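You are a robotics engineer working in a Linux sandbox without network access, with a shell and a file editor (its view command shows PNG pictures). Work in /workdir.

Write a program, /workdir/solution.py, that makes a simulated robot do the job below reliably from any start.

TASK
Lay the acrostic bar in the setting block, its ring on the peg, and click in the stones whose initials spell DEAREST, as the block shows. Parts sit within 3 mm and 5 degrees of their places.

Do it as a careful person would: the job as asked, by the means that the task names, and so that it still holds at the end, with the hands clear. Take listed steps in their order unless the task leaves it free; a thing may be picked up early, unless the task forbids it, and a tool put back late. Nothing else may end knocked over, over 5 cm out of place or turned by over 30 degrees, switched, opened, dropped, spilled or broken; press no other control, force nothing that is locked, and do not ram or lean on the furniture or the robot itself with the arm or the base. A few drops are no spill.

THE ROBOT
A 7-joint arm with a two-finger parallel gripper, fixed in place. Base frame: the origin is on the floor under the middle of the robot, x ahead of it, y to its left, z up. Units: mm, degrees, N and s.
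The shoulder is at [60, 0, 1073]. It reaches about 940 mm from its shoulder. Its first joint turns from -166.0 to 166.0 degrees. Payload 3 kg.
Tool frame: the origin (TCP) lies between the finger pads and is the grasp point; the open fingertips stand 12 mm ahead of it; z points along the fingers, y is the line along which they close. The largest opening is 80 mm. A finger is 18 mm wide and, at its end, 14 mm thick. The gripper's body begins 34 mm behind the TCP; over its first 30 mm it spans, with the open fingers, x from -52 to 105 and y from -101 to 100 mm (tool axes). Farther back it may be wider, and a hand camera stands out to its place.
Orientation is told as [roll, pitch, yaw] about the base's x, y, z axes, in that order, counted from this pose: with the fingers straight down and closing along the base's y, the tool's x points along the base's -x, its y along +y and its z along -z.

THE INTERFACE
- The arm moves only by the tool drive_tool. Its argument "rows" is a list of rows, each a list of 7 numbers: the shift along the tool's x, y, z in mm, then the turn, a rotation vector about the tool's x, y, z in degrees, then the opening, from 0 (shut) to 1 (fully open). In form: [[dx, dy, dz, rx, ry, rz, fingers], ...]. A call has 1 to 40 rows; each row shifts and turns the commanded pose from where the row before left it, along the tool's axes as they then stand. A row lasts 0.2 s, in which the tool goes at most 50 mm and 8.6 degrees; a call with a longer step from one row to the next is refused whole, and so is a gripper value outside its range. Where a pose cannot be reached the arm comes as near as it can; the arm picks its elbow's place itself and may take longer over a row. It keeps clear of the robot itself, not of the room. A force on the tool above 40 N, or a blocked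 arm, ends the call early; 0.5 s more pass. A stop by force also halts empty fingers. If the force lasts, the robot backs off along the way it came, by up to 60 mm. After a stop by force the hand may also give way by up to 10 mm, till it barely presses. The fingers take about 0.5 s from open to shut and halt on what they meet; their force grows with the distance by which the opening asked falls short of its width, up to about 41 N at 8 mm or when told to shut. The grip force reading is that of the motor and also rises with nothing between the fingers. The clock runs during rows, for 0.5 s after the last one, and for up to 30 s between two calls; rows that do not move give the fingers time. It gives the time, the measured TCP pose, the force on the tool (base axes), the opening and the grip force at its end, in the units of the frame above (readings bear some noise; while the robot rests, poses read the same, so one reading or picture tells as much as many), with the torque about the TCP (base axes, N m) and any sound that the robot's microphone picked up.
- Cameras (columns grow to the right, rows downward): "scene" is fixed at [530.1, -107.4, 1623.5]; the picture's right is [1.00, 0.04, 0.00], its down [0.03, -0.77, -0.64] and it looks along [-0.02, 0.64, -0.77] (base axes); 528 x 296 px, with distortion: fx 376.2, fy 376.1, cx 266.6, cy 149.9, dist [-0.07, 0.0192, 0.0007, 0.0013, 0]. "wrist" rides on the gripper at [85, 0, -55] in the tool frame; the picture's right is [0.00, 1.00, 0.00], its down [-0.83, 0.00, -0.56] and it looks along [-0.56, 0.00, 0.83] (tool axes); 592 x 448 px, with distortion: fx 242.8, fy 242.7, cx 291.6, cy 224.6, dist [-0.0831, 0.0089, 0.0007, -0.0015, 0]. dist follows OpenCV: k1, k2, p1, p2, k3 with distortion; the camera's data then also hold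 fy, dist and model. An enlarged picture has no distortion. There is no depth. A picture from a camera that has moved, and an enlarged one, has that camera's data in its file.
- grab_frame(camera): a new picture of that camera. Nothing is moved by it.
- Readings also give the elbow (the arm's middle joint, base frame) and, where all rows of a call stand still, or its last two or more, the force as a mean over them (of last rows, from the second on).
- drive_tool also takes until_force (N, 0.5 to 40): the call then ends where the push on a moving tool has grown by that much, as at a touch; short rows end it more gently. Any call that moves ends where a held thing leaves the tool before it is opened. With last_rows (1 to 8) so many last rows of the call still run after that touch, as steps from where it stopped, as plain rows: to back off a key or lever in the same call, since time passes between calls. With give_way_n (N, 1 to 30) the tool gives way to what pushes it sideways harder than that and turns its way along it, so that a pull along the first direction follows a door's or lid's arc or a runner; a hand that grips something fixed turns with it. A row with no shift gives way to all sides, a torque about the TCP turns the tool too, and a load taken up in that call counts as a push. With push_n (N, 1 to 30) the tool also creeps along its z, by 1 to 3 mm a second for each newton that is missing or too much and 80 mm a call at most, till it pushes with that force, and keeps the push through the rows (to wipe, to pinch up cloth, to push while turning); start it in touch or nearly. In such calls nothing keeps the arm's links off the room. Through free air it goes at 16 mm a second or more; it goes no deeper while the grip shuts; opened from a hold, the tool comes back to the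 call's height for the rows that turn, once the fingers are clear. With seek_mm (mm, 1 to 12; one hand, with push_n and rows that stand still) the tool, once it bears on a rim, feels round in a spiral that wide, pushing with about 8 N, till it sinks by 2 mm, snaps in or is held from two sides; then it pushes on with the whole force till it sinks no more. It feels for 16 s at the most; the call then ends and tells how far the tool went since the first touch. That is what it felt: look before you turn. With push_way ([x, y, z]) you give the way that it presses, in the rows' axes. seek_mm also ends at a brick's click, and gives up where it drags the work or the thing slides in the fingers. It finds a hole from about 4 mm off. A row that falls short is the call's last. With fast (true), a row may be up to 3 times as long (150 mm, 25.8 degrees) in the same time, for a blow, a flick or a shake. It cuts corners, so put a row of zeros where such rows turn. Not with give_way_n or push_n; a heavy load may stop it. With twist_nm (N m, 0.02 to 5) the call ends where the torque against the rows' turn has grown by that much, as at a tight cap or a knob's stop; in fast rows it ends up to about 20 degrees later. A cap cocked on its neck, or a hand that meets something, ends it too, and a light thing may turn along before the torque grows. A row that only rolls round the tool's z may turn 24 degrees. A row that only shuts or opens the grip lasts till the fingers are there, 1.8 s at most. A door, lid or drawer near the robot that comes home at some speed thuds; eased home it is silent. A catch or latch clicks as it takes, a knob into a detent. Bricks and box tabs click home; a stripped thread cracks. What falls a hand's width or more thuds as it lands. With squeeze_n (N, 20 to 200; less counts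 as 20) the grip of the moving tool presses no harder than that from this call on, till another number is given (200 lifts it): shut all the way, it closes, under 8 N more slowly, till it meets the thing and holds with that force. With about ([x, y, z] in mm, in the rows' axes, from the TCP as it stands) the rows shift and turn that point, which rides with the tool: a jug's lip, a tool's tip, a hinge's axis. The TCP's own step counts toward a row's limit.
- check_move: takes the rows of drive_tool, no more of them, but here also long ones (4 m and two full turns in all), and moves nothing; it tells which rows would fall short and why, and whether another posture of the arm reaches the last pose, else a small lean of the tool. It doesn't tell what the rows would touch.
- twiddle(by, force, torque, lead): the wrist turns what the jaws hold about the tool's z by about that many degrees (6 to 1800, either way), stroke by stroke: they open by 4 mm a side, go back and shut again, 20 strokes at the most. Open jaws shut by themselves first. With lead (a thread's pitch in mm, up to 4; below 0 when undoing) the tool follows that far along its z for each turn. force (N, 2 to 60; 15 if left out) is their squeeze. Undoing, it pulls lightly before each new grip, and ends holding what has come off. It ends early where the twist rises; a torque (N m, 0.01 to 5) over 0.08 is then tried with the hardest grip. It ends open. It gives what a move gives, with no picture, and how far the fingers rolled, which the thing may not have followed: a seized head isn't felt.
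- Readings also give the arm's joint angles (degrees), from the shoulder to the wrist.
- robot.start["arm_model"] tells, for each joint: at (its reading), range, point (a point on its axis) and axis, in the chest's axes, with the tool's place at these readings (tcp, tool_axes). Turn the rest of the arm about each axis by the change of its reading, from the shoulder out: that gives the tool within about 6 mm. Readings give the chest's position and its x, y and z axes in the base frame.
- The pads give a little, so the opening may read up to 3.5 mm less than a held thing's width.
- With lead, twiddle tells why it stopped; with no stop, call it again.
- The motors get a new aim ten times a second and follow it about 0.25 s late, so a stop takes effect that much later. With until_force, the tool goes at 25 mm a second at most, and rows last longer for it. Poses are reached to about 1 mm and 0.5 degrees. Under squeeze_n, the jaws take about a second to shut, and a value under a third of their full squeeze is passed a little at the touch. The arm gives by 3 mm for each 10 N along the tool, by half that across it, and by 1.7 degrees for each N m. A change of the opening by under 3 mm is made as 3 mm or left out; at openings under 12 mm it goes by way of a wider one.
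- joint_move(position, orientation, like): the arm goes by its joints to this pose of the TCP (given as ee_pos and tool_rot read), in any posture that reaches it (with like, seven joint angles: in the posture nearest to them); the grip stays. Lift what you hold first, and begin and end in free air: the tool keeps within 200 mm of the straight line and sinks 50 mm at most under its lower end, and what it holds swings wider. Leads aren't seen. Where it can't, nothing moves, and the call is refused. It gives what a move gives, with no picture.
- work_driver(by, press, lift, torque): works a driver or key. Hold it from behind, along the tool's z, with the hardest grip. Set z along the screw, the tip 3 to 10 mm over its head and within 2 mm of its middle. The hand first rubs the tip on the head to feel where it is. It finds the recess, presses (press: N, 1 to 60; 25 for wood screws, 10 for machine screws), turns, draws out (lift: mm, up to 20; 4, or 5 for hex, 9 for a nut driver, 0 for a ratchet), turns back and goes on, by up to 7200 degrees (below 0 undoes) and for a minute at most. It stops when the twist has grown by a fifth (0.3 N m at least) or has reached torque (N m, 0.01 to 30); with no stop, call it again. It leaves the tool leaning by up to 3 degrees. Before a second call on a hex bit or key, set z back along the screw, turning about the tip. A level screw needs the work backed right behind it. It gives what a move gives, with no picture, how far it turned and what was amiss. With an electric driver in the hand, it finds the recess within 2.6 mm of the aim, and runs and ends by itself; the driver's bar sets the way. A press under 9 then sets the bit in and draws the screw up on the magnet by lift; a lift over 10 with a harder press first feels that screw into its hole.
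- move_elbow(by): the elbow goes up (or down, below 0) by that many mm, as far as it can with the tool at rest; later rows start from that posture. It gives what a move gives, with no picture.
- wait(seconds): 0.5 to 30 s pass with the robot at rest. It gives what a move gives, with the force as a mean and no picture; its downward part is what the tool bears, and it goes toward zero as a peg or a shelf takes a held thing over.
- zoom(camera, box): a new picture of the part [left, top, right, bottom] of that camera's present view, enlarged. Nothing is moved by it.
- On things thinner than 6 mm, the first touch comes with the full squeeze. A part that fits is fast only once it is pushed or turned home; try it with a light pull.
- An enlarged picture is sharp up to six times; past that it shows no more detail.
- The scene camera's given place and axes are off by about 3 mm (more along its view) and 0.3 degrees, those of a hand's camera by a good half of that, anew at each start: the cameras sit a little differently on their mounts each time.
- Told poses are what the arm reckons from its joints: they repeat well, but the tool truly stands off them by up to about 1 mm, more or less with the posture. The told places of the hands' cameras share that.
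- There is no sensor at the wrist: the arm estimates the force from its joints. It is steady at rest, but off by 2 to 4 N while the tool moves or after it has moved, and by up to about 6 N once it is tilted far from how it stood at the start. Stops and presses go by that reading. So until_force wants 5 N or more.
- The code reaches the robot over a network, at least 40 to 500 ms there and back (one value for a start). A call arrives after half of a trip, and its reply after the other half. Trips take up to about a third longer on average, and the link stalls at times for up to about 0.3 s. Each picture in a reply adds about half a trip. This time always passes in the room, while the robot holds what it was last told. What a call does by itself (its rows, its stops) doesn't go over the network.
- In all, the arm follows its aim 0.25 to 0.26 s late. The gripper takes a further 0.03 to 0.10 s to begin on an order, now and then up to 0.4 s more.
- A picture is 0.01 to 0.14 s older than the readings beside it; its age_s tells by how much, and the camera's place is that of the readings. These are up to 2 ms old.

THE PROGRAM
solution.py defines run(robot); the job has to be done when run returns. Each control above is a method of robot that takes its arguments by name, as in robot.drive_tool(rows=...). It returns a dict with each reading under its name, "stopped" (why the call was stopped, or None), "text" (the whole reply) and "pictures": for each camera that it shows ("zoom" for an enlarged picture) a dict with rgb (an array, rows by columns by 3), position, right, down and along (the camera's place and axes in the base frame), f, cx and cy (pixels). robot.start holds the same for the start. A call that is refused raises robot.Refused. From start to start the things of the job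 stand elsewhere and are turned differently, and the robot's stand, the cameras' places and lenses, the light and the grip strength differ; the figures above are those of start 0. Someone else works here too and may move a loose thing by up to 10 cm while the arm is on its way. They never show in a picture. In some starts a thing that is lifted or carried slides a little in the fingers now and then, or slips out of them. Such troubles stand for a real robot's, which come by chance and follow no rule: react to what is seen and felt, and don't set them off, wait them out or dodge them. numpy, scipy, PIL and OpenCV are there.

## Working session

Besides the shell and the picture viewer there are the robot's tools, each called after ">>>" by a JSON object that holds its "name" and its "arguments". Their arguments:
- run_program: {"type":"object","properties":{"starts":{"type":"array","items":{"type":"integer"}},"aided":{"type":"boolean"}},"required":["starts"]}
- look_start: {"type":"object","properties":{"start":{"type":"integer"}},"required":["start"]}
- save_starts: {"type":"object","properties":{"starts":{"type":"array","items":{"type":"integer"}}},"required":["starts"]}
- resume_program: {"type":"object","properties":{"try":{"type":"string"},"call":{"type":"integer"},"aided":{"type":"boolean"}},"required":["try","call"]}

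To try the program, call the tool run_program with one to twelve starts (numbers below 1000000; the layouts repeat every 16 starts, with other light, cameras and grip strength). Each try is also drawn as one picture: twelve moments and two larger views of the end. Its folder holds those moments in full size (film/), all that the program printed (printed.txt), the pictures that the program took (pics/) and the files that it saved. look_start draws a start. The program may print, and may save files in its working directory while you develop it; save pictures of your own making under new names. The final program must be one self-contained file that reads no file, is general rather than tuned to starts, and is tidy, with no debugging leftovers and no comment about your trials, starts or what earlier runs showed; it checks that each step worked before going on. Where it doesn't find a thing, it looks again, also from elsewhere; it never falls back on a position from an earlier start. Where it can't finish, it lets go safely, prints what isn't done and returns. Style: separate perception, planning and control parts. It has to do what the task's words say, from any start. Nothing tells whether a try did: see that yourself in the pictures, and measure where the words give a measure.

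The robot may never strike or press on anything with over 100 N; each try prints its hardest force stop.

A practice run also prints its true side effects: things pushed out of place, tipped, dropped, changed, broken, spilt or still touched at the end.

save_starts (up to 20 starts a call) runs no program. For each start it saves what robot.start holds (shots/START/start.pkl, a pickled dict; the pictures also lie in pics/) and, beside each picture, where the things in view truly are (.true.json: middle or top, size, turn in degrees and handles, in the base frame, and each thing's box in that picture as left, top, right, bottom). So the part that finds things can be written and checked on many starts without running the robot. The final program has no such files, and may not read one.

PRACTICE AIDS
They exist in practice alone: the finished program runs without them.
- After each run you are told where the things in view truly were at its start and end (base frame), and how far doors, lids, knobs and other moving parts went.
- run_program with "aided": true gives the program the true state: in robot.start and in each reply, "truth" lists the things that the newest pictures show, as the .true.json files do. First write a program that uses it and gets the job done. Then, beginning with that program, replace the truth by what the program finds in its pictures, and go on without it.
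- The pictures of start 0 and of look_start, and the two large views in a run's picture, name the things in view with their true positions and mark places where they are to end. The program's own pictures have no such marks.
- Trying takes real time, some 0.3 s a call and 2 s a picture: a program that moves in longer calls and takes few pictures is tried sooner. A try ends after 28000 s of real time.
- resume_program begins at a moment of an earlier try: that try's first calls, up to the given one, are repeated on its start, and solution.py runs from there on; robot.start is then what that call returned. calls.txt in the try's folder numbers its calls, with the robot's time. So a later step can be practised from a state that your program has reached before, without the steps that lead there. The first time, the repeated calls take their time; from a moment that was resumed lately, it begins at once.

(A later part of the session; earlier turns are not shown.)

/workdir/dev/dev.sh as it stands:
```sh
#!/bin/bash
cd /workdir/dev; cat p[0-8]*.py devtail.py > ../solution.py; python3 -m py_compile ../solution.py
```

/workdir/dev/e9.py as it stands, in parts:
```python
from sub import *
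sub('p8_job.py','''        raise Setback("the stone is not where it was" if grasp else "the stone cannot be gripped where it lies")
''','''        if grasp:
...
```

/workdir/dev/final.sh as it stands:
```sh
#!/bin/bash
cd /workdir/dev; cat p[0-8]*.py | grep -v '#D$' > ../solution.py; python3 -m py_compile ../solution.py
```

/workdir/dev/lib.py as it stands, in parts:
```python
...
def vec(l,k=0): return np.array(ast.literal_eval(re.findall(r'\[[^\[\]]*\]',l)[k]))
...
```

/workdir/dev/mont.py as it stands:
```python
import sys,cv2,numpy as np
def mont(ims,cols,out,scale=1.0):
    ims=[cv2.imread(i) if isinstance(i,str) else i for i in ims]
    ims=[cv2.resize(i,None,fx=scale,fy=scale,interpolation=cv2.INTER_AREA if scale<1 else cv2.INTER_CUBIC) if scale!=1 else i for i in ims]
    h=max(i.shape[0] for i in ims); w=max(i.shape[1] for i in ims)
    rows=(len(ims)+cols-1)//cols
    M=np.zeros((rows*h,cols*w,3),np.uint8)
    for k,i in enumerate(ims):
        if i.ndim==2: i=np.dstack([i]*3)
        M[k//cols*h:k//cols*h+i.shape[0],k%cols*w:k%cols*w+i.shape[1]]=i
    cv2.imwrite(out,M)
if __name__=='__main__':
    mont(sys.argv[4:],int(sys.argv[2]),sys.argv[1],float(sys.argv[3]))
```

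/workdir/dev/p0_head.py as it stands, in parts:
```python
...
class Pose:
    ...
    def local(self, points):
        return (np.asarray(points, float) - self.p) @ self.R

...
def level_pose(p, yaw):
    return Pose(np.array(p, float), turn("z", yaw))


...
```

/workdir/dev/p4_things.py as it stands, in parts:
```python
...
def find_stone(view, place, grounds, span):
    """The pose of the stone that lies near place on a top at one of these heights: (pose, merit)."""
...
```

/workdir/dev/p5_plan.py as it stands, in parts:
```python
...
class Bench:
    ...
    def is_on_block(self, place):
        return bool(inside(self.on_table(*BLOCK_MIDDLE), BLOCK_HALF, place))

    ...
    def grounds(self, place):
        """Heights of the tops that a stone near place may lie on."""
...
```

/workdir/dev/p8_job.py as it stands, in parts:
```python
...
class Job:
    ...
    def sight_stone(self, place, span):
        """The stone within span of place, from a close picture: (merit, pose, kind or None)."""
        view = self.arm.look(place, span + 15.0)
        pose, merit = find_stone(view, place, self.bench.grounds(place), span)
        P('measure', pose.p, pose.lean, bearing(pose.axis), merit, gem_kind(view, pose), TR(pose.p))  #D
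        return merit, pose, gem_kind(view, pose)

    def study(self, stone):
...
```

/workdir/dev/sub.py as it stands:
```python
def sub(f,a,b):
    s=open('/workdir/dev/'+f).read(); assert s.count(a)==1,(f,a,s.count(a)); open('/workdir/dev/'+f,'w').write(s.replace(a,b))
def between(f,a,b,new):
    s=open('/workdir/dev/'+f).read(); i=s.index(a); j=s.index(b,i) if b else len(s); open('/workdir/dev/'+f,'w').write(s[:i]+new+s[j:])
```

```bash
cd /workdir/dev; grep -v '^ #' ../runs/034_start305/out.txt | grep -v '^held\|^bar local\|^entered\|^set?' | cut -c1-130 | sed 's/ None$//' | head -130
```

```text
calib 7 [0.83, 1.22, -2.32] [605.5, 533.41, 778.42] -44.87 0.08
stand [-0.98, -122.72, -8.02] -0.18 0.41 0.41
survey [('ruby', [-210.0, 36.0]), ('sapphire', [-31.0, -160.0]), (None, [-109.0, -120.0]), (None, [-77.0, -33.0]), (None, [94.0, -
study bar [555.45, 510.36, 773.36] -45.37 0.29 0.73
bar hover [554.9, 510.34, 773.74] -45.59 0.29 0.77 33.0 [-15.0, 0.0, 7.4]
bar held [-15.31, -0.32, 7.42] [-15.1, -0.15, 7.99] [-0.09, 0.13, 0.04] 0.72
bar held [-15.39, -0.23, 7.32] [-15.31, -0.32, 7.42] [0.01, 0.05, 0.02] 0.71
bar release [-44.82, 0.09, 0.01] 710.75 -0.06 [-0.23, -0.09, -0.06]
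bed view 0.84 [0.22, -0.17, -0.1]
check bar [[-0.14, -0.16, -0.98], [-0.15, 0.84, -0.83]] 0.05 0.75
=== slot 0
measure [525.14, 551.27, 768.54] 80.46 134.38 0.28073284 diamond
measure [543.07, 567.2, 779.87] 131.87 119.18 0.1554309 None
measure [551.9, 346.62, 768.39] 179.17 -27.48 0.69 None
measure [678.21, 277.66, 769.56] 0.54 2.89 0.77 diamond
grasp [140.0, 10.0, 0.0] 582.82 10 True 23.0
measure [678.16, 277.58, 769.44] 0.34 -41.12 0.79 diamond
=== slot 1
measure [672.45, 412.64, 769.34] 0.24 40.44 0.85 emerald
measure [698.41, 335.71, 769.36] 0.24 48.22 0.84 emerald
grasp [150.0, 15.0, 0.0] 616.08 15 True 23.0
measure [685.34, 332.88, 768.95] 169.67 -140.43 0.030113094 None
SETBACK the stone is not where it was 
measure [705.92, 343.59, 768.79] 53.22 41.58 0.09781914 diamond
measure [707.72, 348.63, 767.99] 88.84 -134.95 0.124204345 diamond
grasp [150.0, 15.0, 0.0] 637.47 15 True 23.0
measure [672.4, 412.72, 769.33] 0.06 77.57 0.84 emerald
=== slot 2
measure [755.77, 421.03, 769.37] 0.14 26.08 0.74 topaz
measure [753.64, 324.0, 768.98] 134.17 -14.53 0.63 None
grasp [165.47, -5.0, 0.0] 699.68 39.17 False 23.0
measure [753.98, 324.01, 768.95] 132.38 -13.63 0.67 emerald
place [701.98, 322.29, 776.63] [161.48, 39.17, 0.0]
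measure [705.39, 321.04, 767.87] 89.88 -18.04 0.66 emerald
grasp [210.0, 35.0, 0.0] 445.05 -13.0 False 23.0
measure [551.95, 346.23, 768.42] 179.63 -120.97 0.75 None
place [695.57, 390.83, 776.8] [166.86, -13.0, 0.0]
measure [688.92, 389.52, 768.66] 127.08 146.18 0.63 None
grasp [146.18, 30.0, 0.0] 628.38 -7.08 False 23.0
measure [689.08, 389.57, 768.52] 127.38 147.15 0.71 None
place [694.75, 391.03, 776.28] [166.86, -7.08, 0.0]
measure [690.31, 392.2, 767.94] 91.11 167.0 0.71 None
measure [690.29, 391.71, 767.91] 89.62 168.46 0.58 amethyst
grasp [-13.0, -10.0, -0.0] 635.37 35.11 False 23.0
measure [690.22, 392.22, 767.77] 89.53 167.2 0.78 amethyst
place [688.37, 390.98, 777.48] [201.86, 35.11, 0.0]
measure [690.84, 391.63, 768.46] 40.87 21.52 0.81 amethyst
grasp [201.52, -5.87, 0.0] 685.99 35 True 23.0
measure [690.86, 391.81, 768.33] 41.15 21.49 0.86 amethyst
=== slot 3
measure [484.79, 708.57, 769.34] 0.14 -59.61 0.82 ruby
grasp [220.0, 20.0, 0.0] 688.75 20 True 23.0
measure [484.87, 708.5, 769.38] 0.17 32.29 0.83 ruby
=== slot 4
grasp [161.96, -10.0, 0.0] 667.97 33.88 False 23.0
measure [705.65, 321.29, 767.76] 89.23 -19.22 0.75 emerald
place [702.76, 322.03, 777.53] [161.48, 33.88, 0.0]
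measure [704.86, 321.33, 768.39] 41.17 -18.55 0.81 emerald
grasp [161.45, -16.17, 0.0] 686.4 25 True 23.0
measure [705.02, 321.24, 768.32] 41.24 -18.52 0.88 emerald
SETBACK stopped in row 23: the held thing left the tool; the commanded pose is now the measured one 
measure [667.45, 525.42, 793.0] 137.03 135.84 0.37 None
measure [644.22, 533.59, 786.96] 132.93 139.86 0.4 None
grasp [139.86, 0.0, 0.0] 706.95 0 False 22
measure [654.81, 532.87, 792.86] 129.59 119.32 0.37 None
SETBACK the stone is not where it was 
measure [631.28, 552.12, 789.19] 0.26 -63.88 0.59 ruby
measure [445.14, 527.32, 774.55] 0.47 15.46 0.8 jet
measure [470.42, 442.6, 769.44] 0.18 11.47 0.81 sapphire
measure [572.31, 400.09, 774.42] 0.28 8.15 0.7 coral
measure [644.08, 534.47, 792.33] 99.01 -137.98 0.35 None
measure [668.33, 522.24, 793.06] 140.57 -25.83 0.34 None
measure [676.87, 501.21, 788.11] 93.81 -113.73 0.37 None
measure [679.53, 497.97, 786.41] 100.44 -120.96 0.33 None
stand [-1.23, -106.33, -8.0] 179.98 0.42 0.14
survey [(None, [-109.0, -117.0]), ('sapphire', [-32.0, -159.0]), (None, [70.0, -116.0]), (None, [186.0, 27.0]), ('emerald', [50.0,
measure [622.49, 479.9, 767.98] 91.15 47.92 0.64 None
measure [622.44, 480.38, 767.97] 89.8 47.33 0.74 emerald
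grasp [47.33, 5.0, 0.0] 672.75 5 False 23
measure [622.48, 480.08, 768.17] 89.39 47.38 0.7 None
place [692.96, 391.44, 776.96] [166.86, 5.0, 0.0]
SETBACK stopped in row 19: the held thing left the tool; the commanded pose is now the measured one 
measure [669.66, 418.72, 767.99] 90.29 133.26 0.67 None
measure [669.54, 418.84, 767.99] 89.47 132.89 0.6 emerald
grasp [132.89, 30.0, 0.0] 653.84 -13.47 False 23.0
measure [669.69, 418.62, 768.12] 91.38 133.35 0.62 None
place [695.63, 390.82, 776.41] [166.86, -13.47, 0.0]
measure [689.28, 391.93, 768.46] 41.36 166.95 0.71 emerald
grasp [166.95, 26.36, 0.0] 604.87 -15 True 23.0
measure [689.26, 392.08, 768.37] 41.5 166.93 0.75 emerald
=== slot 5
measure [470.65, 442.59, 769.38] 0.21 -75.65 0.76 sapphire
grasp [220.0, 15.0, 0.0] 480.71 15 True 23.0
measure [470.62, 442.51, 769.45] 0.11 174.76 0.79 sapphire
=== slot 6
measure [704.58, 638.97, 768.47] 102.04 152.84 0.18 None
measure [707.33, 642.06, 768.59] 106.27 138.55 0.2 None
measure [755.68, 420.96, 769.37] 0.74 24.81 0.71 topaz
grasp [190.0, 15.0, 0.0] 688.43 15 True 23.0
measure [755.94, 421.04, 769.4] 0.18 37.34 0.82 topaz
=== slot 0
=== slot 1
=== slot 2
=== slot 3
=== slot 4
=== slot 5
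=== slot 6
bed view 0.87 [0.09, -0.05, -0.18]
check bar [[0.0, -0.33, -0.0], [0.0, 1.43, -1.78]] 0.56 0.81
```

```bash
cd /workdir/dev; cat > b22.py <<'E'
from lib import *
rows=[]
for f in sorted(glob.glob('/workdir/runs/0[123]*_start*/out.txt')):
    L=[l for l in open(f) if not l.startswith(' #')]
    c=[l for l in L if l.startswith('calib')]
    if not c or int(f.split('/')[-2][:3])<15: continue
    B=level_pose(vec(c[0],1),float(c[0].split(']')[-1].split()[0]))
    for i,l in enumerate(L):
        if l.startswith('measure'):
            q=B.local(vec(l)); w=l.split(']')[1].split(); m=float(w[2])
            on=abs(q[0])<112 and -20<q[1]<58 and q[2]>0
            rows.append((on,m))
            if (on and m>0.37) or (not on and 0.36<m<0.47): print(f.split('/')[-2],'ON ' if on else 'off',q.round(),w[0],m,w[3],'|',L[i+1][:60].strip())
r=np.array(rows)
for on in (0,1): print(on,np.histogram(r[r[:,0]==on,1],np.arange(0,1.01,0.05))[0])
E
python3 b22.py | cut -c1-170 | tail -70
```

```text
018_start223 off [-47. -52. -10.] 123.17 0.38830853 topaz | measure [426.11, 421.83, 768.79] 90.92 147.34 0.63 None None
018_start226 ON  [15. 30. 14.] 128.69 0.7 None | measure [636.48, 543.04, 789.35] 39.51 118.25 0.37 emerald N
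018_start226 off [-12.  43. -10.] 129.24 0.37 None | measure [673.53, 508.19, 793.71] 132.15 -26.42 0.66 None Non
018_start226 ON  [15. 30. 15.] 132.15 0.66 None | measure [699.03, 480.22, 789.4] 47.14 123.34 0.35 topaz None
018_start226 ON  [70. 33. 14.] 56.3 0.62 diamond | measure [759.12, 586.74, 769.38] 107.3 -58.08 0.14 None None
018_start226 ON  [15. 30. 15.] 133.7 0.64 None | place [733.52, 250.59, 778.98] [155.4, 20.0, 0.0]
019_start226 ON  [15. 30. 15.] 132.65 0.67 None | measure [673.77, 508.22, 793.85] 132.3 -26.49 0.68 None None
019_start226 ON  [15. 30. 15.] 132.3 0.68 None | measure [703.14, 487.96, 793.65] 51.0 130.68 0.35 topaz None
019_start226 ON  [-86.  34.  11.] 150.12 0.51 None | measure [727.35, 469.19, 788.87] 90.25 -134.21 0.32 topaz No
019_start226 ON  [15. 30. 15.] 133.12 0.66 None | measure [605.44, 584.35, 794.01] 150.16 -174.89 0.51 None No
019_start226 ON  [-87.  36.  15.] 150.16 0.51 None | measure [600.03, 580.34, 787.95] 147.94 125.39 0.54 None Non
019_start226 ON  [-88.  29.   9.] 147.94 0.54 None | grasp [125.39, 0.0, 0.0] 707.36 0 False 23
019_start226 ON  [-80.  29.  15.] 139.01 0.43 None | grasp [153.04, 25.0, 0.0] 690.35 25 False 25
019_start226 ON  [-87.  33.  11.] 157.13 0.54 None | grasp [122.5, 0.0, 0.0] 711.28 0 False 23
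019_start226 ON  [-81.  29.  15.] 135.06 0.48 None | grasp [-47.16, -10.0, 0.0] 711.06 35.06 False 23.0
019_start226 ON  [-64.  32.  11.] 1.0 0.56 diamond | SETBACK the stone is not where it was
019_start226 ON  [-64.  31.  11.] 0.23 0.64 diamond | grasp [153.12, 20.0, 0.0] 688.99 20 False 23
019_start226 ON  [15. 30. 15.] 133.38 0.64 None | place [733.86, 250.76, 779.13] [155.4, 20.0, 0.0]
020_start239 off [  69. -120.   -9.] 0.72 0.45 coral | measure [500.88, 404.09, 769.99] 5.79 -69.04 0.4762396 coral
023_start252 ON  [-8. 11.  8.] 40.52 0.75 amethyst | grasp [172.41, 35.0, 0.0] 598.49 35 False 25
023_start252 ON  [-8. 11.  8.] 39.68 0.7 amethyst | place [694.21, -368.09, 778.43] [104.73, 35.0, -0.0]
026_start260 ON  [ 2. 34. 14.] 125.63 0.41 None | measure [473.96, 541.07, 787.2] 40.03 -122.89 0.8 emerald No
026_start260 ON  [ 2. 12.  8.] 40.03 0.8 emerald | grasp [57.11, -10.03, -0.0] 559.03 30 True 23.0
026_start260 ON  [ 3. 12.  8.] 40.26 0.79 emerald | held [-3.9, -0.08, 11.52] [-4.64, 0.0, 11.05] 1.29 0.71
032_start295 ON  [77. 31. 10.] 44.93 0.42 topaz | stand [0.49, -115.41, -8.03] 0.71 0.48 0.6
032_start295 ON  [75. 32. 14.] 50.76 0.43 topaz | stand [-0.27, -115.01, -8.01] 0.61 0.43 0.45
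032_start295 ON  [75. 31. 14.] 45.35 0.44 topaz | stand [0.88, -114.64, -8.02] 0.8 0.43 0.27
034_start296 ON  [-21.   9.   8.] 132.58 0.7 None | grasp [50.19, -15.0, 0.0] 644.63 -15 False 25
034_start296 ON  [-21.   9.   9.] 133.46 0.71 None | place [667.05, 390.21, 777.15] [168.02, -15.0, 0.0]
034_start305 ON  [27. 27.  9.] 132.93 0.4 None | grasp [139.86, 0.0, 0.0] 706.95 0 False 22
034_start305 ON  [ 5. 31. 11.] 0.26 0.59 ruby | measure [445.14, 527.32, 774.55] 0.47 15.46 0.8 jet None
034_start311 ON  [41. 31. 15.] 0.2 0.74 emerald | grasp [183.9, 35.0, 0.0] 688.0 35 False 23
034_start311 ON  [41. 31. 15.] 0.24 0.8 emerald | place [687.56, 462.71, 778.72] [171.27, 35.0, 0.0]
0 [  5  22  44  37  17   9   2   2   0   3   9  42  91 206 280 568 297  19
   0   0]
1 [ 0  0  0  2 10  5 24 10  6  1  4  2  4  7  2  2  2  0  0  0]
```

```bash
cd /workdir/dev; cat > e10.py <<'E'
from sub import *
sub('p8_job.py','''        pose, merit = find_stone(view, place, self.bench.grounds(place), span)
''','''        pose, merit = find_stone(view, place, self.bench.grounds(place), span)
        if self.bench.is_on_block(pose.p):
            merit -= 0.07   # the bar's golden sockets are easily taken for a stone
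''')
E
python3 e10.py; ./dev.sh
```

```text
(no output)
```

>>> {"name": "run_program", "arguments": {"starts": [306,308,309,310,312,313,314,315,316,317,318,319]}}

```text
start 306: the program ran to its end; ended at 340 s after 185 calls; force stops 0; side effects: none; picture: runs/035_start306/film.png
truly, at the start (base frame, mm): acrostic bar middle [621.0, 433.0, 774.0], turned -51.0 degrees; sapphire stone middle [464.0, 605.0, 769.0], turned -29.0 degrees; emerald stone middle [521.0, 646.0, 769.0], turned -108.0 degrees; ruby stone middle [669.0, 238.0, 769.0], turned 141.0 degrees; topaz stone middle [494.0, 536.0, 769.0], turned -59.0 degrees; diamond stone middle [515.0, 599.0, 769.0], turned -70.0 degrees; emerald stone middle [762.0, 336.0, 769.0], turned -50.0 degrees; amethyst stone middle [723.0, 301.0, 769.0], turned -124.0 degrees; coral stone middle [608.0, 365.0, 774.0], turned -45.0 degrees; stone stand middle [554.0, 412.0, 765.0], turned -45.0 degrees; bar rest middle [627.0, 426.0, 765.0], turned -51.0 degrees; jet stone middle [481.0, 492.0, 774.0], turned -45.0 degrees
truly, at the end (base frame, mm): acrostic bar middle [660.0, 524.0, 781.0], turned -45.0 degrees; sapphire stone middle [699.0, 485.0, 788.0], turned -43.0 degrees; emerald stone middle [683.0, 502.0, 788.0], turned -121.0 degrees; ruby stone middle [667.0, 518.0, 788.0], turned 163.0 degrees; topaz stone middle [715.0, 469.0, 788.0], turned -88.0 degrees; diamond stone middle [618.0, 567.0, 788.0], turned -37.0 degrees; emerald stone middle [634.0, 550.0, 788.0], turned -36.0 degrees; amethyst stone middle [650.0, 534.0, 788.0], turned -102.0 degrees; coral stone middle [608.0, 365.0, 774.0], turned -45.0 degrees; stone stand middle [554.0, 412.0, 765.0], turned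 -45.0 degrees; bar rest middle [626.0, 425.0, 765.0], turned -51.0 degrees; jet stone middle [481.0, 492.0, 774.0], turned -45.0 degrees
truly, parts that move: punch drawer slides from 0 (shut) to 135 (open) mm: 0 at the start, 0 to 0 on the way, 0 at the end; punch lever turns from -18 (shut) to 8 (open) degrees: -18 at the start, -18 to -18 on the way, -18 at the end; punch ram slides from -18 (shut) to 8 (open) mm: -17.6 at the start, -17.6 to -17.6 on the way, -17.6 at the end
The bar is laid and spells DEAREST.

start 308: the program ran to its end; ended at 349 s after 202 calls; force stops 0; side effects: none; picture: runs/035_start308/film.png
truly, at the start (base frame, mm): acrostic bar middle [377.0, 536.0, 774.0], turned -44.0 degrees; sapphire stone middle [282.0, 647.0, 769.0], turned 17.0 degrees; emerald stone middle [475.0, 424.0, 769.0], turned -69.0 degrees; ruby stone middle [521.0, 412.0, 769.0], turned 52.0 degrees; topaz stone middle [495.0, 298.0, 769.0], turned 20.0 degrees; diamond stone middle [241.0, 691.0, 769.0], turned 71.0 degrees; emerald stone middle [581.0, 355.0, 769.0], turned 73.0 degrees; amethyst stone middle [534.0, 333.0, 769.0], turned -168.0 degrees
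truly, at the end (base frame, mm): acrostic bar middle [483.0, 560.0, 781.0], turned -45.0 degrees; sapphire stone middle [522.0, 521.0, 788.0], turned -21.0 degrees; emerald stone middle [506.0, 537.0, 788.0], turned -86.0 degrees; ruby stone middle [490.0, 553.0, 788.0], turned 46.0 degrees; topaz stone middle [539.0, 504.0, 788.0], turned 23.0 degrees; diamond stone middle [441.0, 602.0, 788.0], turned 40.0 degrees; emerald stone middle [457.0, 585.0, 788.0], turned 76.0 degrees; amethyst stone middle [474.0, 569.0, 788.0], turned -175.0 degrees
truly, parts that move: punch drawer slides from 0 (shut) to 135 (open) mm: 0 at the start, 0 to 0 on the way, 0 at the end; punch lever turns from -18 (shut) to 8 (open) degrees: -18 at the start, -18 to -18 on the way, -18 at the end; punch ram slides from -18 (shut) to 8 (open) mm: -17.6 at the start, -17.6 to -17.6 on the way, -17.6 at the end
The bar is laid and spells DEAREST.

start 309: the program ran to its end; ended at 554 s after 285 calls; force stops 0; side effects: none; picture: runs/035_start309/film.png
truly, at the start (base frame, mm): acrostic bar middle [540.0, 388.0, 774.0], turned -44.0 degrees; sapphire stone middle [453.0, 496.0, 769.0], turned -42.0 degrees; emerald stone middle [711.0, 324.0, 769.0], turned -110.0 degrees; ruby stone middle [728.0, 250.0, 769.0], turned 146.0 degrees; topaz stone middle [389.0, 561.0, 769.0], turned 6.0 degrees; diamond stone middle [303.0, 544.0, 769.0], turned -79.0 degrees; emerald stone middle [683.0, 169.0, 769.0], turned -6.0 degrees; amethyst stone middle [614.0, 274.0, 769.0], turned 37.0 degrees; jet stone middle [410.0, 422.0, 774.0], turned -45.0 degrees; stone stand middle [483.0, 342.0, 765.0], turned -45.0 degrees; coral stone middle [537.0, 294.0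, 774.0], turned -45.0 degrees; bar rest middle [547.0, 381.0, 765.0], turned -44.0 degrees
truly, at the end (base frame, mm): acrostic bar middle [589.0, 454.0, 781.0], turned -45.0 degrees; sapphire stone middle [629.0, 415.0, 788.0], turned -66.0 degrees; emerald stone middle [612.0, 431.0, 788.0], turned -112.0 degrees; ruby stone middle [596.0, 447.0, 788.0], turned 156.0 degrees; topaz stone middle [645.0, 399.0, 788.0], turned -26.0 degrees; diamond stone middle [547.0, 496.0, 788.0], turned -110.0 degrees; emerald stone middle [563.0, 480.0, 788.0], turned 7.0 degrees; amethyst stone middle [580.0, 464.0, 788.0], turned -86.0 degrees; jet stone middle [410.0, 422.0, 774.0], turned -45.0 degrees; stone stand middle [483.0, 342.0, 765.0], turned -45.0 degrees; coral stone middle [537.0, 294.0, 774.0], turned -45.0 degrees; bar rest middle [547.0, 381.0, 765.0], turned -44.0 degrees
truly, parts that move: punch drawer slides from 0 (shut) to 135 (open) mm: 0 at the start, 0 to 0 on the way, 0 at the end; punch lever turns from -18 (shut) to 8 (open) degrees: -18 at the start, -18 to -18 on the way, -18 at the end; punch ram slides from -18 (shut) to 8 (open) mm: -17.6 at the start, -17.6 to -17.6 on the way, -17.6 at the end
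Setback: stopped in row 22: the held thing left the tool; the commanded pose is now the measured one
The bar is laid and spells DEAREST.

start 310: the program ran to its end; ended at 311 s after 185 calls; force stops 0; side effects: none; picture: runs/035_start310/film.png
truly, at the start (base frame, mm): acrostic bar middle [603.0, 434.0, 774.0], turned -43.0 degrees; sapphire stone middle [562.0, 570.0, 769.0], turned 104.0 degrees; emerald stone middle [606.0, 321.0, 768.0], turned 7.0 degrees; ruby stone middle [525.0, 534.0, 769.0], turned -48.0 degrees; topaz stone middle [561.0, 655.0, 769.0], turned -166.0 degrees; diamond stone middle [833.0, 315.0, 769.0], turned 129.0 degrees; emerald stone middle [706.0, 360.0, 769.0], turned -102.0 degrees; amethyst stone middle [749.0, 230.0, 769.0], turned 20.0 degrees; jet stone middle [516.0, 457.0, 774.0], turned -45.0 degrees; stone stand middle [589.0, 377.0, 765.0], turned -45.0 degrees; bar rest middle [609.0, 428.0, 765.0], turned -43.0 degrees
truly, at the end (base frame, mm): acrostic bar middle [695.0, 489.0, 781.0], turned -45.0 degrees; sapphire stone middle [734.0, 450.0, 788.0], turned 104.0 degrees; emerald stone middle [669.0, 515.0, 788.0], turned 118.0 degrees; ruby stone middle [702.0, 482.0, 788.0], turned -53.0 degrees; topaz stone middle [751.0, 434.0, 788.0], turned 155.0 degrees; diamond stone middle [653.0, 531.0, 788.0], turned 102.0 degrees; emerald stone middle [718.0, 466.0, 788.0], turned -79.0 degrees; amethyst stone middle [685.0, 499.0, 788.0], turned 41.0 degrees; jet stone middle [516.0, 457.0, 774.0], turned -45.0 degrees; stone stand middle [589.0, 377.0, 765.0], turned -45.0 degrees; bar rest middle [609.0, 427.0, 765.0], turned -43.0 degrees
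truly, parts that move: punch drawer slides from 0 (shut) to 135 (open) mm: 0 at the start, 0 to 0 on the way, 0 at the end; punch lever turns from -18 (shut) to 8 (open) degrees: -18 at the start, -18 to -18 on the way, -18 at the end; punch ram slides from -18 (shut) to 8 (open) mm: -17.6 at the start, -17.6 to -17.6 on the way, -17.6 at the end
The bar is laid and spells DEAREST.

start 312: the program ran to its end; ended at 325 s after 182 calls; force stops 0; side effects: none; picture: runs/035_start312/film.png
truly, at the start (base frame, mm): acrostic bar middle [496.0, 579.0, 774.0], turned -46.0 degrees; sapphire stone middle [280.0, 711.0, 769.0], turned 139.0 degrees; emerald stone middle [267.0, 663.0, 769.0], turned -43.0 degrees; ruby stone middle [680.0, 449.0, 769.0], turned 96.0 degrees; topaz stone middle [609.0, 448.0, 769.0], turned -175.0 degrees; diamond stone middle [400.0, 739.0, 769.0], turned 127.0 degrees; emerald stone middle [424.0, 469.0, 769.0], turned -5.0 degrees; amethyst stone middle [340.0, 715.0, 769.0], turned -166.0 degrees; coral stone middle [502.0, 471.0, 774.0], turned -45.0 degrees; stone stand middle [447.0, 518.0, 765.0], turned -45.0 degrees; bar rest middle [503.0, 573.0, 765.0], turned -46.0 degrees; jet stone middle [375.0, 598.0, 774.0], turned -45.0 degrees
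truly, at the end (base frame, mm): acrostic bar middle [554.0, 631.0, 781.0], turned -45.0 degrees; sapphire stone middle [593.0, 592.0, 788.0], turned 118.0 degrees; emerald stone middle [528.0, 656.0, 788.0], turned -61.0 degrees; ruby stone middle [560.0, 624.0, 788.0], turned 103.0 degrees; topaz stone middle [609.0, 575.0, 788.0], turned -170.0 degrees; diamond stone middle [511.0, 673.0, 788.0], turned 103.0 degrees; emerald stone middle [577.0, 608.0, 788.0], turned -3.0 degrees; amethyst stone middle [544.0, 640.0, 788.0], turned 179.0 degrees; coral stone middle [502.0, 471.0, 774.0], turned -45.0 degrees; stone stand middle [447.0, 518.0, 765.0], turned -45.0 degrees; bar rest middle [503.0, 573.0, 765.0], turned -46.0 degrees; jet stone middle [375.0, 598.0, 774.0], turned -45.0 degrees
truly, parts that move: punch drawer slides from 0 (shut) to 135 (open) mm: 0 at the start, 0 to 0 on the way, 0 at the end; punch lever turns from -18 (shut) to 8 (open) degrees: -18 at the start, -18 to -18 on the way, -18 at the end; punch ram slides from -18 (shut) to 8 (open) mm: -17.6 at the start, -17.6 to -17.6 on the way, -17.6 at the end
The bar is laid and spells DEAREST.

start 313: the program ran to its end; ended at 381 s after 219 calls; force stops 0; side effects: none; picture: runs/035_start313/film.png
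truly, at the start (base frame, mm): acrostic bar middle [550.0, 505.0, 774.0], turned -37.0 degrees; sapphire stone middle [461.0, 594.0, 769.0], turned 160.0 degrees; emerald stone middle [391.0, 651.0, 769.0], turned 57.0 degrees; ruby stone middle [569.0, 346.0, 769.0], turned -133.0 degrees; topaz stone middle [729.0, 437.0, 769.0], turned 81.0 degrees; diamond stone middle [761.0, 412.0, 769.0], turned 177.0 degrees; emerald stone middle [705.0, 285.0, 769.0], turned 149.0 degrees; amethyst stone middle [669.0, 369.0, 769.0], turned -120.0 degrees; coral stone middle [573.0, 400.0, 774.0], turned -45.0 degrees; stone stand middle [518.0, 448.0, 765.0], turned -45.0 degrees; jet stone middle [445.0, 528.0, 774.0], turned -45.0 degrees; bar rest middle [558.0, 500.0, 765.0], turned -37.0 degrees
truly, at the end (base frame, mm): acrostic bar middle [625.0, 560.0, 781.0], turned -45.0 degrees; sapphire stone middle [664.0, 521.0, 788.0], turned 143.0 degrees; emerald stone middle [647.0, 537.0, 788.0], turned 39.0 degrees; ruby stone middle [631.0, 553.0, 788.0], turned 163.0 degrees; topaz stone middle [680.0, 505.0, 788.0], turned -153.0 degrees; diamond stone middle [582.0, 602.0, 788.0], turned 159.0 degrees; emerald stone middle [598.0, 586.0, 788.0], turned 174.0 degrees; amethyst stone middle [615.0, 569.0, 788.0], turned -115.0 degrees; coral stone middle [573.0, 400.0, 774.0], turned -45.0 degrees; stone stand middle [518.0, 448.0, 765.0], turned -45.0 degrees; jet stone middle [445.0, 528.0, 774.0], turned -45.0 degrees; bar rest middle [558.0, 500.0, 765.0], turned -37.0 degrees
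truly, parts that move: punch drawer slides from 0 (shut) to 135 (open) mm: 0 at the start, 0 to 0 on the way, 0 at the end
The bar is laid and spells DEAREST.

start 314: the program ran to its end; ended at 347 s after 186 calls; force stops 0; side effects: none; picture: runs/035_start314/film.png
truly, at the start (base frame, mm): acrostic bar middle [525.0, 381.0, 774.0], turned -46.0 degrees; sapphire stone middle [673.0, 239.0, 769.0], turned 25.0 degrees; emerald stone middle [577.0, 235.0, 769.0], turned 154.0 degrees; ruby stone middle [391.0, 555.0, 769.0], turned 61.0 degrees; topaz stone middle [419.0, 615.0, 769.0], turned -144.0 degrees; diamond stone middle [390.0, 372.0, 769.0], turned -164.0 degrees; emerald stone middle [623.0, 263.0, 769.0], turned 23.0 degrees; amethyst stone middle [541.0, 218.0, 769.0], turned -140.0 degrees; jet stone middle [375.0, 457.0, 774.0], turned -45.0 degrees; stone stand middle [448.0, 377.0, 765.0], turned -45.0 degrees; coral stone middle [502.0, 330.0, 774.0], turned -45.0 degrees; bar rest middle [531.0, 374.0, 765.0], turned -46.0 degrees; setting block middle [548.0, 477.0, 773.0], turned -45.0 degrees
truly, at the end (base frame, mm): acrostic bar middle [554.0, 489.0, 781.0], turned -45.0 degrees; sapphire stone middle [593.0, 450.0, 788.0], turned 34.0 degrees; emerald stone middle [528.0, 515.0, 788.0], turned 148.0 degrees; ruby stone middle [561.0, 482.0, 788.0], turned 34.0 degrees; topaz stone middle [610.0, 434.0, 788.0], turned -177.0 degrees; diamond stone middle [512.0, 531.0, 788.0], turned 154.0 degrees; emerald stone middle [577.0, 466.0, 788.0], turned 26.0 degrees; amethyst stone middle [545.0, 499.0, 788.0], turned -118.0 degrees; jet stone middle [375.0, 457.0, 774.0], turned -45.0 degrees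; stone stand middle [448.0, 377.0, 765.0], turned -45.0 degrees; coral stone middle [502.0, 330.0, 774.0], turned -45.0 degrees; bar rest middle [531.0, 374.0, 765.0], turned -46.0 degrees; setting block middle [548.0, 477.0, 773.0], turned -45.0 degrees
truly, parts that move: punch drawer slides from 0 (shut) to 135 (open) mm: 0 at the start, 0 to 0 on the way, 0 at the end; punch lever turns from -18 (shut) to 8 (open) degrees: -18 at the start, -18 to -18 on the way, -18 at the end; punch ram slides from -18 (shut) to 8 (open) mm: -17.6 at the start, -17.6 to -17.6 on the way, -17.6 at the end
The bar is laid and spells DEAREST.

start 315: the program ran to its end; ended at 301 s after 183 calls; force stops 0; side effects: none; picture: runs/035_start315/film.png
truly, at the start (base frame, mm): acrostic bar middle [586.0, 466.0, 774.0], turned -51.0 degrees; sapphire stone middle [571.0, 354.0, 769.0], turned 98.0 degrees; emerald stone middle [740.0, 386.0, 769.0], turned 118.0 degrees; ruby stone middle [531.0, 592.0, 769.0], turned -53.0 degrees; topaz stone middle [567.0, 631.0, 769.0], turned -45.0 degrees; diamond stone middle [737.0, 272.0, 769.0], turned -133.0 degrees; emerald stone middle [470.0, 652.0, 769.0], turned -4.0 degrees; amethyst stone middle [501.0, 410.0, 769.0], turned -128.0 degrees
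truly, at the end (base frame, mm): acrostic bar middle [660.0, 524.0, 781.0], turned -45.0 degrees; sapphire stone middle [699.0, 485.0, 788.0], turned 28.0 degrees; emerald stone middle [634.0, 550.0, 788.0], turned 131.0 degrees; ruby stone middle [667.0, 517.0, 788.0], turned -60.0 degrees; topaz stone middle [716.0, 469.0, 788.0], turned -77.0 degrees; diamond stone middle [618.0, 566.0, 788.0], turned -100.0 degrees; emerald stone middle [683.0, 501.0, 788.0], turned -24.0 degrees; amethyst stone middle [650.0, 533.0, 788.0], turned 174.0 degrees
truly, parts that move: punch drawer slides from 0 (shut) to 135 (open) mm: 0 at the start, 0 to 0 on the way, 0 at the end; punch lever turns from -18 (shut) to 8 (open) degrees: -18 at the start, -18 to -18 on the way, -18 at the end
The bar is laid and spells DEAREST.

start 316: the program ran to its end; ended at 330 s after 195 calls; force stops 0; side effects: none; picture: runs/035_start316/film.png
truly, at the start (base frame, mm): acrostic bar middle [753.0, -154.0, 774.0], turned -88.0 degrees; sapphire stone middle [739.0, 111.0, 769.0], turned 48.0 degrees; emerald stone middle [789.0, -296.0, 769.0], turned 41.0 degrees; ruby stone middle [626.0, -149.0, 769.0], turned -178.0 degrees; topaz stone middle [819.0, 64.0, 769.0], turned -156.0 degrees; diamond stone middle [726.0, -340.0, 769.0], turned -123.0 degrees; emerald stone middle [776.0, 11.0, 769.0], turned 168.0 degrees; amethyst stone middle [651.0, -273.0, 769.0], turned -16.0 degrees
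truly, at the end (base frame, mm): acrostic bar middle [837.0, -147.0, 781.0], turned -90.0 degrees; sapphire stone middle [837.0, -202.0, 788.0], turned 37.0 degrees; emerald stone middle [838.0, -110.0, 788.0], turned 43.0 degrees; ruby stone middle [837.0, -156.0, 788.0], turned -172.0 degrees; topaz stone middle [837.0, -225.0, 788.0], turned -154.0 degrees; diamond stone middle [838.0, -87.0, 788.0], turned -103.0 degrees; emerald stone middle [837.0, -179.0, 788.0], turned 168.0 degrees; amethyst stone middle [838.0, -133.0, 788.0], turned 92.0 degrees
truly, parts that move: punch drawer slides from 0 (shut) to 135 (open) mm: 0 at the start, 0 to 0 on the way, 0 at the end; punch lever turns from -18 (shut) to 8 (open) degrees: -18 at the start, -18 to -18 on the way, -18 at the end; punch ram slides from -18 (shut) to 8 (open) mm: -17.6 at the start, -17.6 to -17.6 on the way, -17.6 at the end
The bar is laid and spells DEAREST.

start 317: the program ran to its end; ended at 345 s after 193 calls; force stops 0; side effects: none; picture: runs/035_start317/film.png
truly, at the start (base frame, mm): acrostic bar middle [418.0, 587.0, 774.0], turned -44.0 degrees; sapphire stone middle [354.0, 490.0, 769.0], turned 77.0 degrees; emerald stone middle [610.0, 398.0, 769.0], turned -44.0 degrees; ruby stone middle [423.0, 420.0, 769.0], turned -70.0 degrees; topaz stone middle [337.0, 712.0, 769.0], turned 107.0 degrees; diamond stone middle [262.0, 651.0, 769.0], turned 65.0 degrees; emerald stone middle [677.0, 429.0, 769.0], turned 78.0 degrees; amethyst stone middle [611.0, 458.0, 769.0], turned -147.0 degrees; jet stone middle [339.0, 563.0, 774.0], turned -45.0 degrees; stone stand middle [412.0, 483.0, 765.0], turned -45.0 degrees; bar rest middle [424.0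, 581.0, 765.0], turned -44.0 degrees; coral stone middle [467.0, 436.0, 774.0], turned -45.0 degrees
truly, at the end (base frame, mm): acrostic bar middle [518.0, 595.0, 781.0], turned -45.0 degrees; sapphire stone middle [558.0, 556.0, 788.0], turned 0.0 degrees; emerald stone middle [541.0, 572.0, 788.0], turned -50.0 degrees; ruby stone middle [525.0, 589.0, 788.0], turned -136.0 degrees; topaz stone middle [574.0, 540.0, 788.0], turned 69.0 degrees; diamond stone middle [476.0, 637.0, 788.0], turned 44.0 degrees; emerald stone middle [492.0, 621.0, 788.0], turned 80.0 degrees; amethyst stone middle [509.0, 605.0, 788.0], turned -154.0 degrees; jet stone middle [339.0, 563.0, 774.0], turned -45.0 degrees; stone stand middle [412.0, 483.0, 765.0], turned -45.0 degrees; bar rest middle [424.0, 581.0, 765.0], turned -44.0 degrees; coral stone middle [467.0, 436.0, 774.0], turned -45.0 degrees
truly, parts that move: punch drawer slides from 0 (shut) to 135 (open) mm: 0 at the start, 0 to 0 on the way, 0 at the end; punch lever turns from -18 (shut) to 8 (open) degrees: -18 at the start, -18 to -18 on the way, -18 at the end; punch ram slides from -18 (shut) to 8 (open) mm: -17.6 at the start, -17.6 to -17.6 on the way, -17.6 at the end
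The bar is laid and spells DEAREST.

start 318: the program ran to its end; ended at 308 s after 192 calls; force stops 0; side effects: none; picture: runs/035_start318/film.png
truly, at the start (base frame, mm): acrostic bar middle [482.0, 505.0, 774.0], turned -46.0 degrees; sapphire stone middle [603.0, 285.0, 769.0], turned 142.0 degrees; emerald stone middle [402.0, 428.0, 769.0], turned 141.0 degrees; ruby stone middle [676.0, 393.0, 769.0], turned 62.0 degrees; topaz stone middle [708.0, 315.0, 769.0], turned 68.0 degrees; diamond stone middle [702.0, 421.0, 769.0], turned 60.0 degrees; emerald stone middle [377.0, 607.0, 769.0], turned 135.0 degrees; amethyst stone middle [641.0, 328.0, 769.0], turned 18.0 degrees
truly, at the end (base frame, mm): acrostic bar middle [554.0, 560.0, 781.0], turned -45.0 degrees; sapphire stone middle [593.0, 521.0, 788.0], turned 144.0 degrees; emerald stone middle [528.0, 586.0, 788.0], turned 97.0 degrees; ruby stone middle [560.0, 553.0, 788.0], turned 66.0 degrees; topaz stone middle [609.0, 505.0, 788.0], turned 71.0 degrees; diamond stone middle [512.0, 602.0, 788.0], turned 41.0 degrees; emerald stone middle [577.0, 537.0, 788.0], turned 108.0 degrees; amethyst stone middle [544.0, 569.0, 788.0], turned 21.0 degrees
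truly, parts that move: punch drawer slides from 0 (shut) to 135 (open) mm: 0 at the start, 0 to 0 on the way, 0 at the end; punch lever turns from -18 (shut) to 8 (open) degrees: -18 at the start, -18 to -18 on the way, -18 at the end
The bar is laid and spells DEAREST.

start 319: the program ran to its end; ended at 396 s after 221 calls; force stops 0; side effects: none; picture: runs/035_start319/film.png
truly, at the start (base frame, mm): acrostic bar middle [497.0, 503.0, 774.0], turned -47.0 degrees; sapphire stone middle [562.0, 390.0, 768.0], turned -89.0 degrees; emerald stone middle [343.0, 637.0, 769.0], turned 171.0 degrees; ruby stone middle [367.0, 593.0, 769.0], turned -50.0 degrees; topaz stone middle [636.0, 401.0, 769.0], turned 66.0 degrees; diamond stone middle [286.0, 694.0, 769.0], turned -39.0 degrees; emerald stone middle [598.0, 313.0, 769.0], turned 159.0 degrees; amethyst stone middle [474.0, 352.0, 769.0], turned 45.0 degrees; coral stone middle [502.0, 400.0, 774.0], turned -45.0 degrees; stone stand middle [447.0, 448.0, 765.0], turned -45.0 degrees; bar rest middle [503.0, 496.0, 765.0], turned -47.0 degrees; jet stone middle [375.0, 528.0, 774.0], turned -45.0 degrees; setting block middle [548.0, 548.0, 773.0], turned -45.0 degrees
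truly, at the end (base frame, mm): acrostic bar middle [554.0, 560.0, 781.0], turned -45.0 degrees; sapphire stone middle [593.0, 521.0, 788.0], turned -61.0 degrees; emerald stone middle [577.0, 537.0, 788.0], turned 134.0 degrees; ruby stone middle [560.0, 553.0, 788.0], turned -98.0 degrees; topaz stone middle [609.0, 505.0, 788.0], turned 70.0 degrees; diamond stone middle [511.0, 602.0, 788.0], turned -67.0 degrees; emerald stone middle [528.0, 586.0, 788.0], turned 163.0 degrees; amethyst stone middle [544.0, 570.0, 788.0], turned 8.0 degrees; coral stone middle [502.0, 400.0, 774.0], turned -45.0 degrees; stone stand middle [447.0, 448.0, 765.0], turned -45.0 degrees; bar rest middle [503.0, 496.0, 765.0], turned -47.0 degrees; jet stone middle [375.0, 528.0, 774.0], turned -45.0 degrees; setting block middle [548.0, 548.0, 773.0], turned -45.0 degrees
truly, parts that move: punch drawer slides from 0 (shut) to 135 (open) mm: 0 at the start, 0 to 0 on the way, 0 at the end; punch lever turns from -18 (shut) to 8 (open) degrees: -18 at the start, -18 to -18 on the way, -18 at the end; punch ram slides from -18 (shut) to 8 (open) mm: -17.6 at the start, -17.6 to -17.6 on the way, -17.6 at the end
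The bar is laid and spells DEAREST.
```

```bash
cd /workdir/dev; ./final.sh; cd ..; wc -l solution.py; grep -nE '\bP\(|TR\(|Recorder|traceback|open\(|pickle|PRESET|truth|#D|\btrial|\bstart [0-9]' solution.py; awk 'length>120{print FILENAME": "FNR": "length}' solution.py; python3 - <<'E'
import ast,re,collections
s=open('/workdir/solution.py').read(); t=ast.parse(s)
names=set()
for n in ast.walk(t):
    if isinstance(n,(ast.FunctionDef,ast.ClassDef)): names.add(n.name)
for n in t.body:
    if isinstance(n,ast.Assign):
        for x in ast.walk(n.targets[0]):
            if isinstance(x,ast.Name): names.add(x.id)
    if isinstance(n,(ast.Import,ast.ImportFrom)):
        for a in n.names: names.add(a.asname or a.name)
print('used once:',[n for n in names if len(re.findall(r'\b'+re.escape(n)+r'\b',s))<2])
for f in ast.walk(t):
    if isinstance(f,ast.FunctionDef):
        st={x.id for x in ast.walk(f) if isinstance(x,ast.Name) and isinstance(x.ctx,ast.Store)}|{a.arg for a in f.args.args}
        ld={x.id for x in ast.walk(f) if isinstance(x,ast.Name) and isinstance(x.ctx,ast.Load)}
        u=[x for x in st-ld if not x.startswith('_') and x!='self']
        if u: print(f.name,u)
E
```

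```text
1871 solution.py
430:        def misfit(trial):
431:            return np.concatenate([((view.project(trial(points)) - found) * normals).sum(1) / scale
433:                                  + [prior(trial) if prior else []])
used once: ['__call__', 'run', '__matmul__']
```

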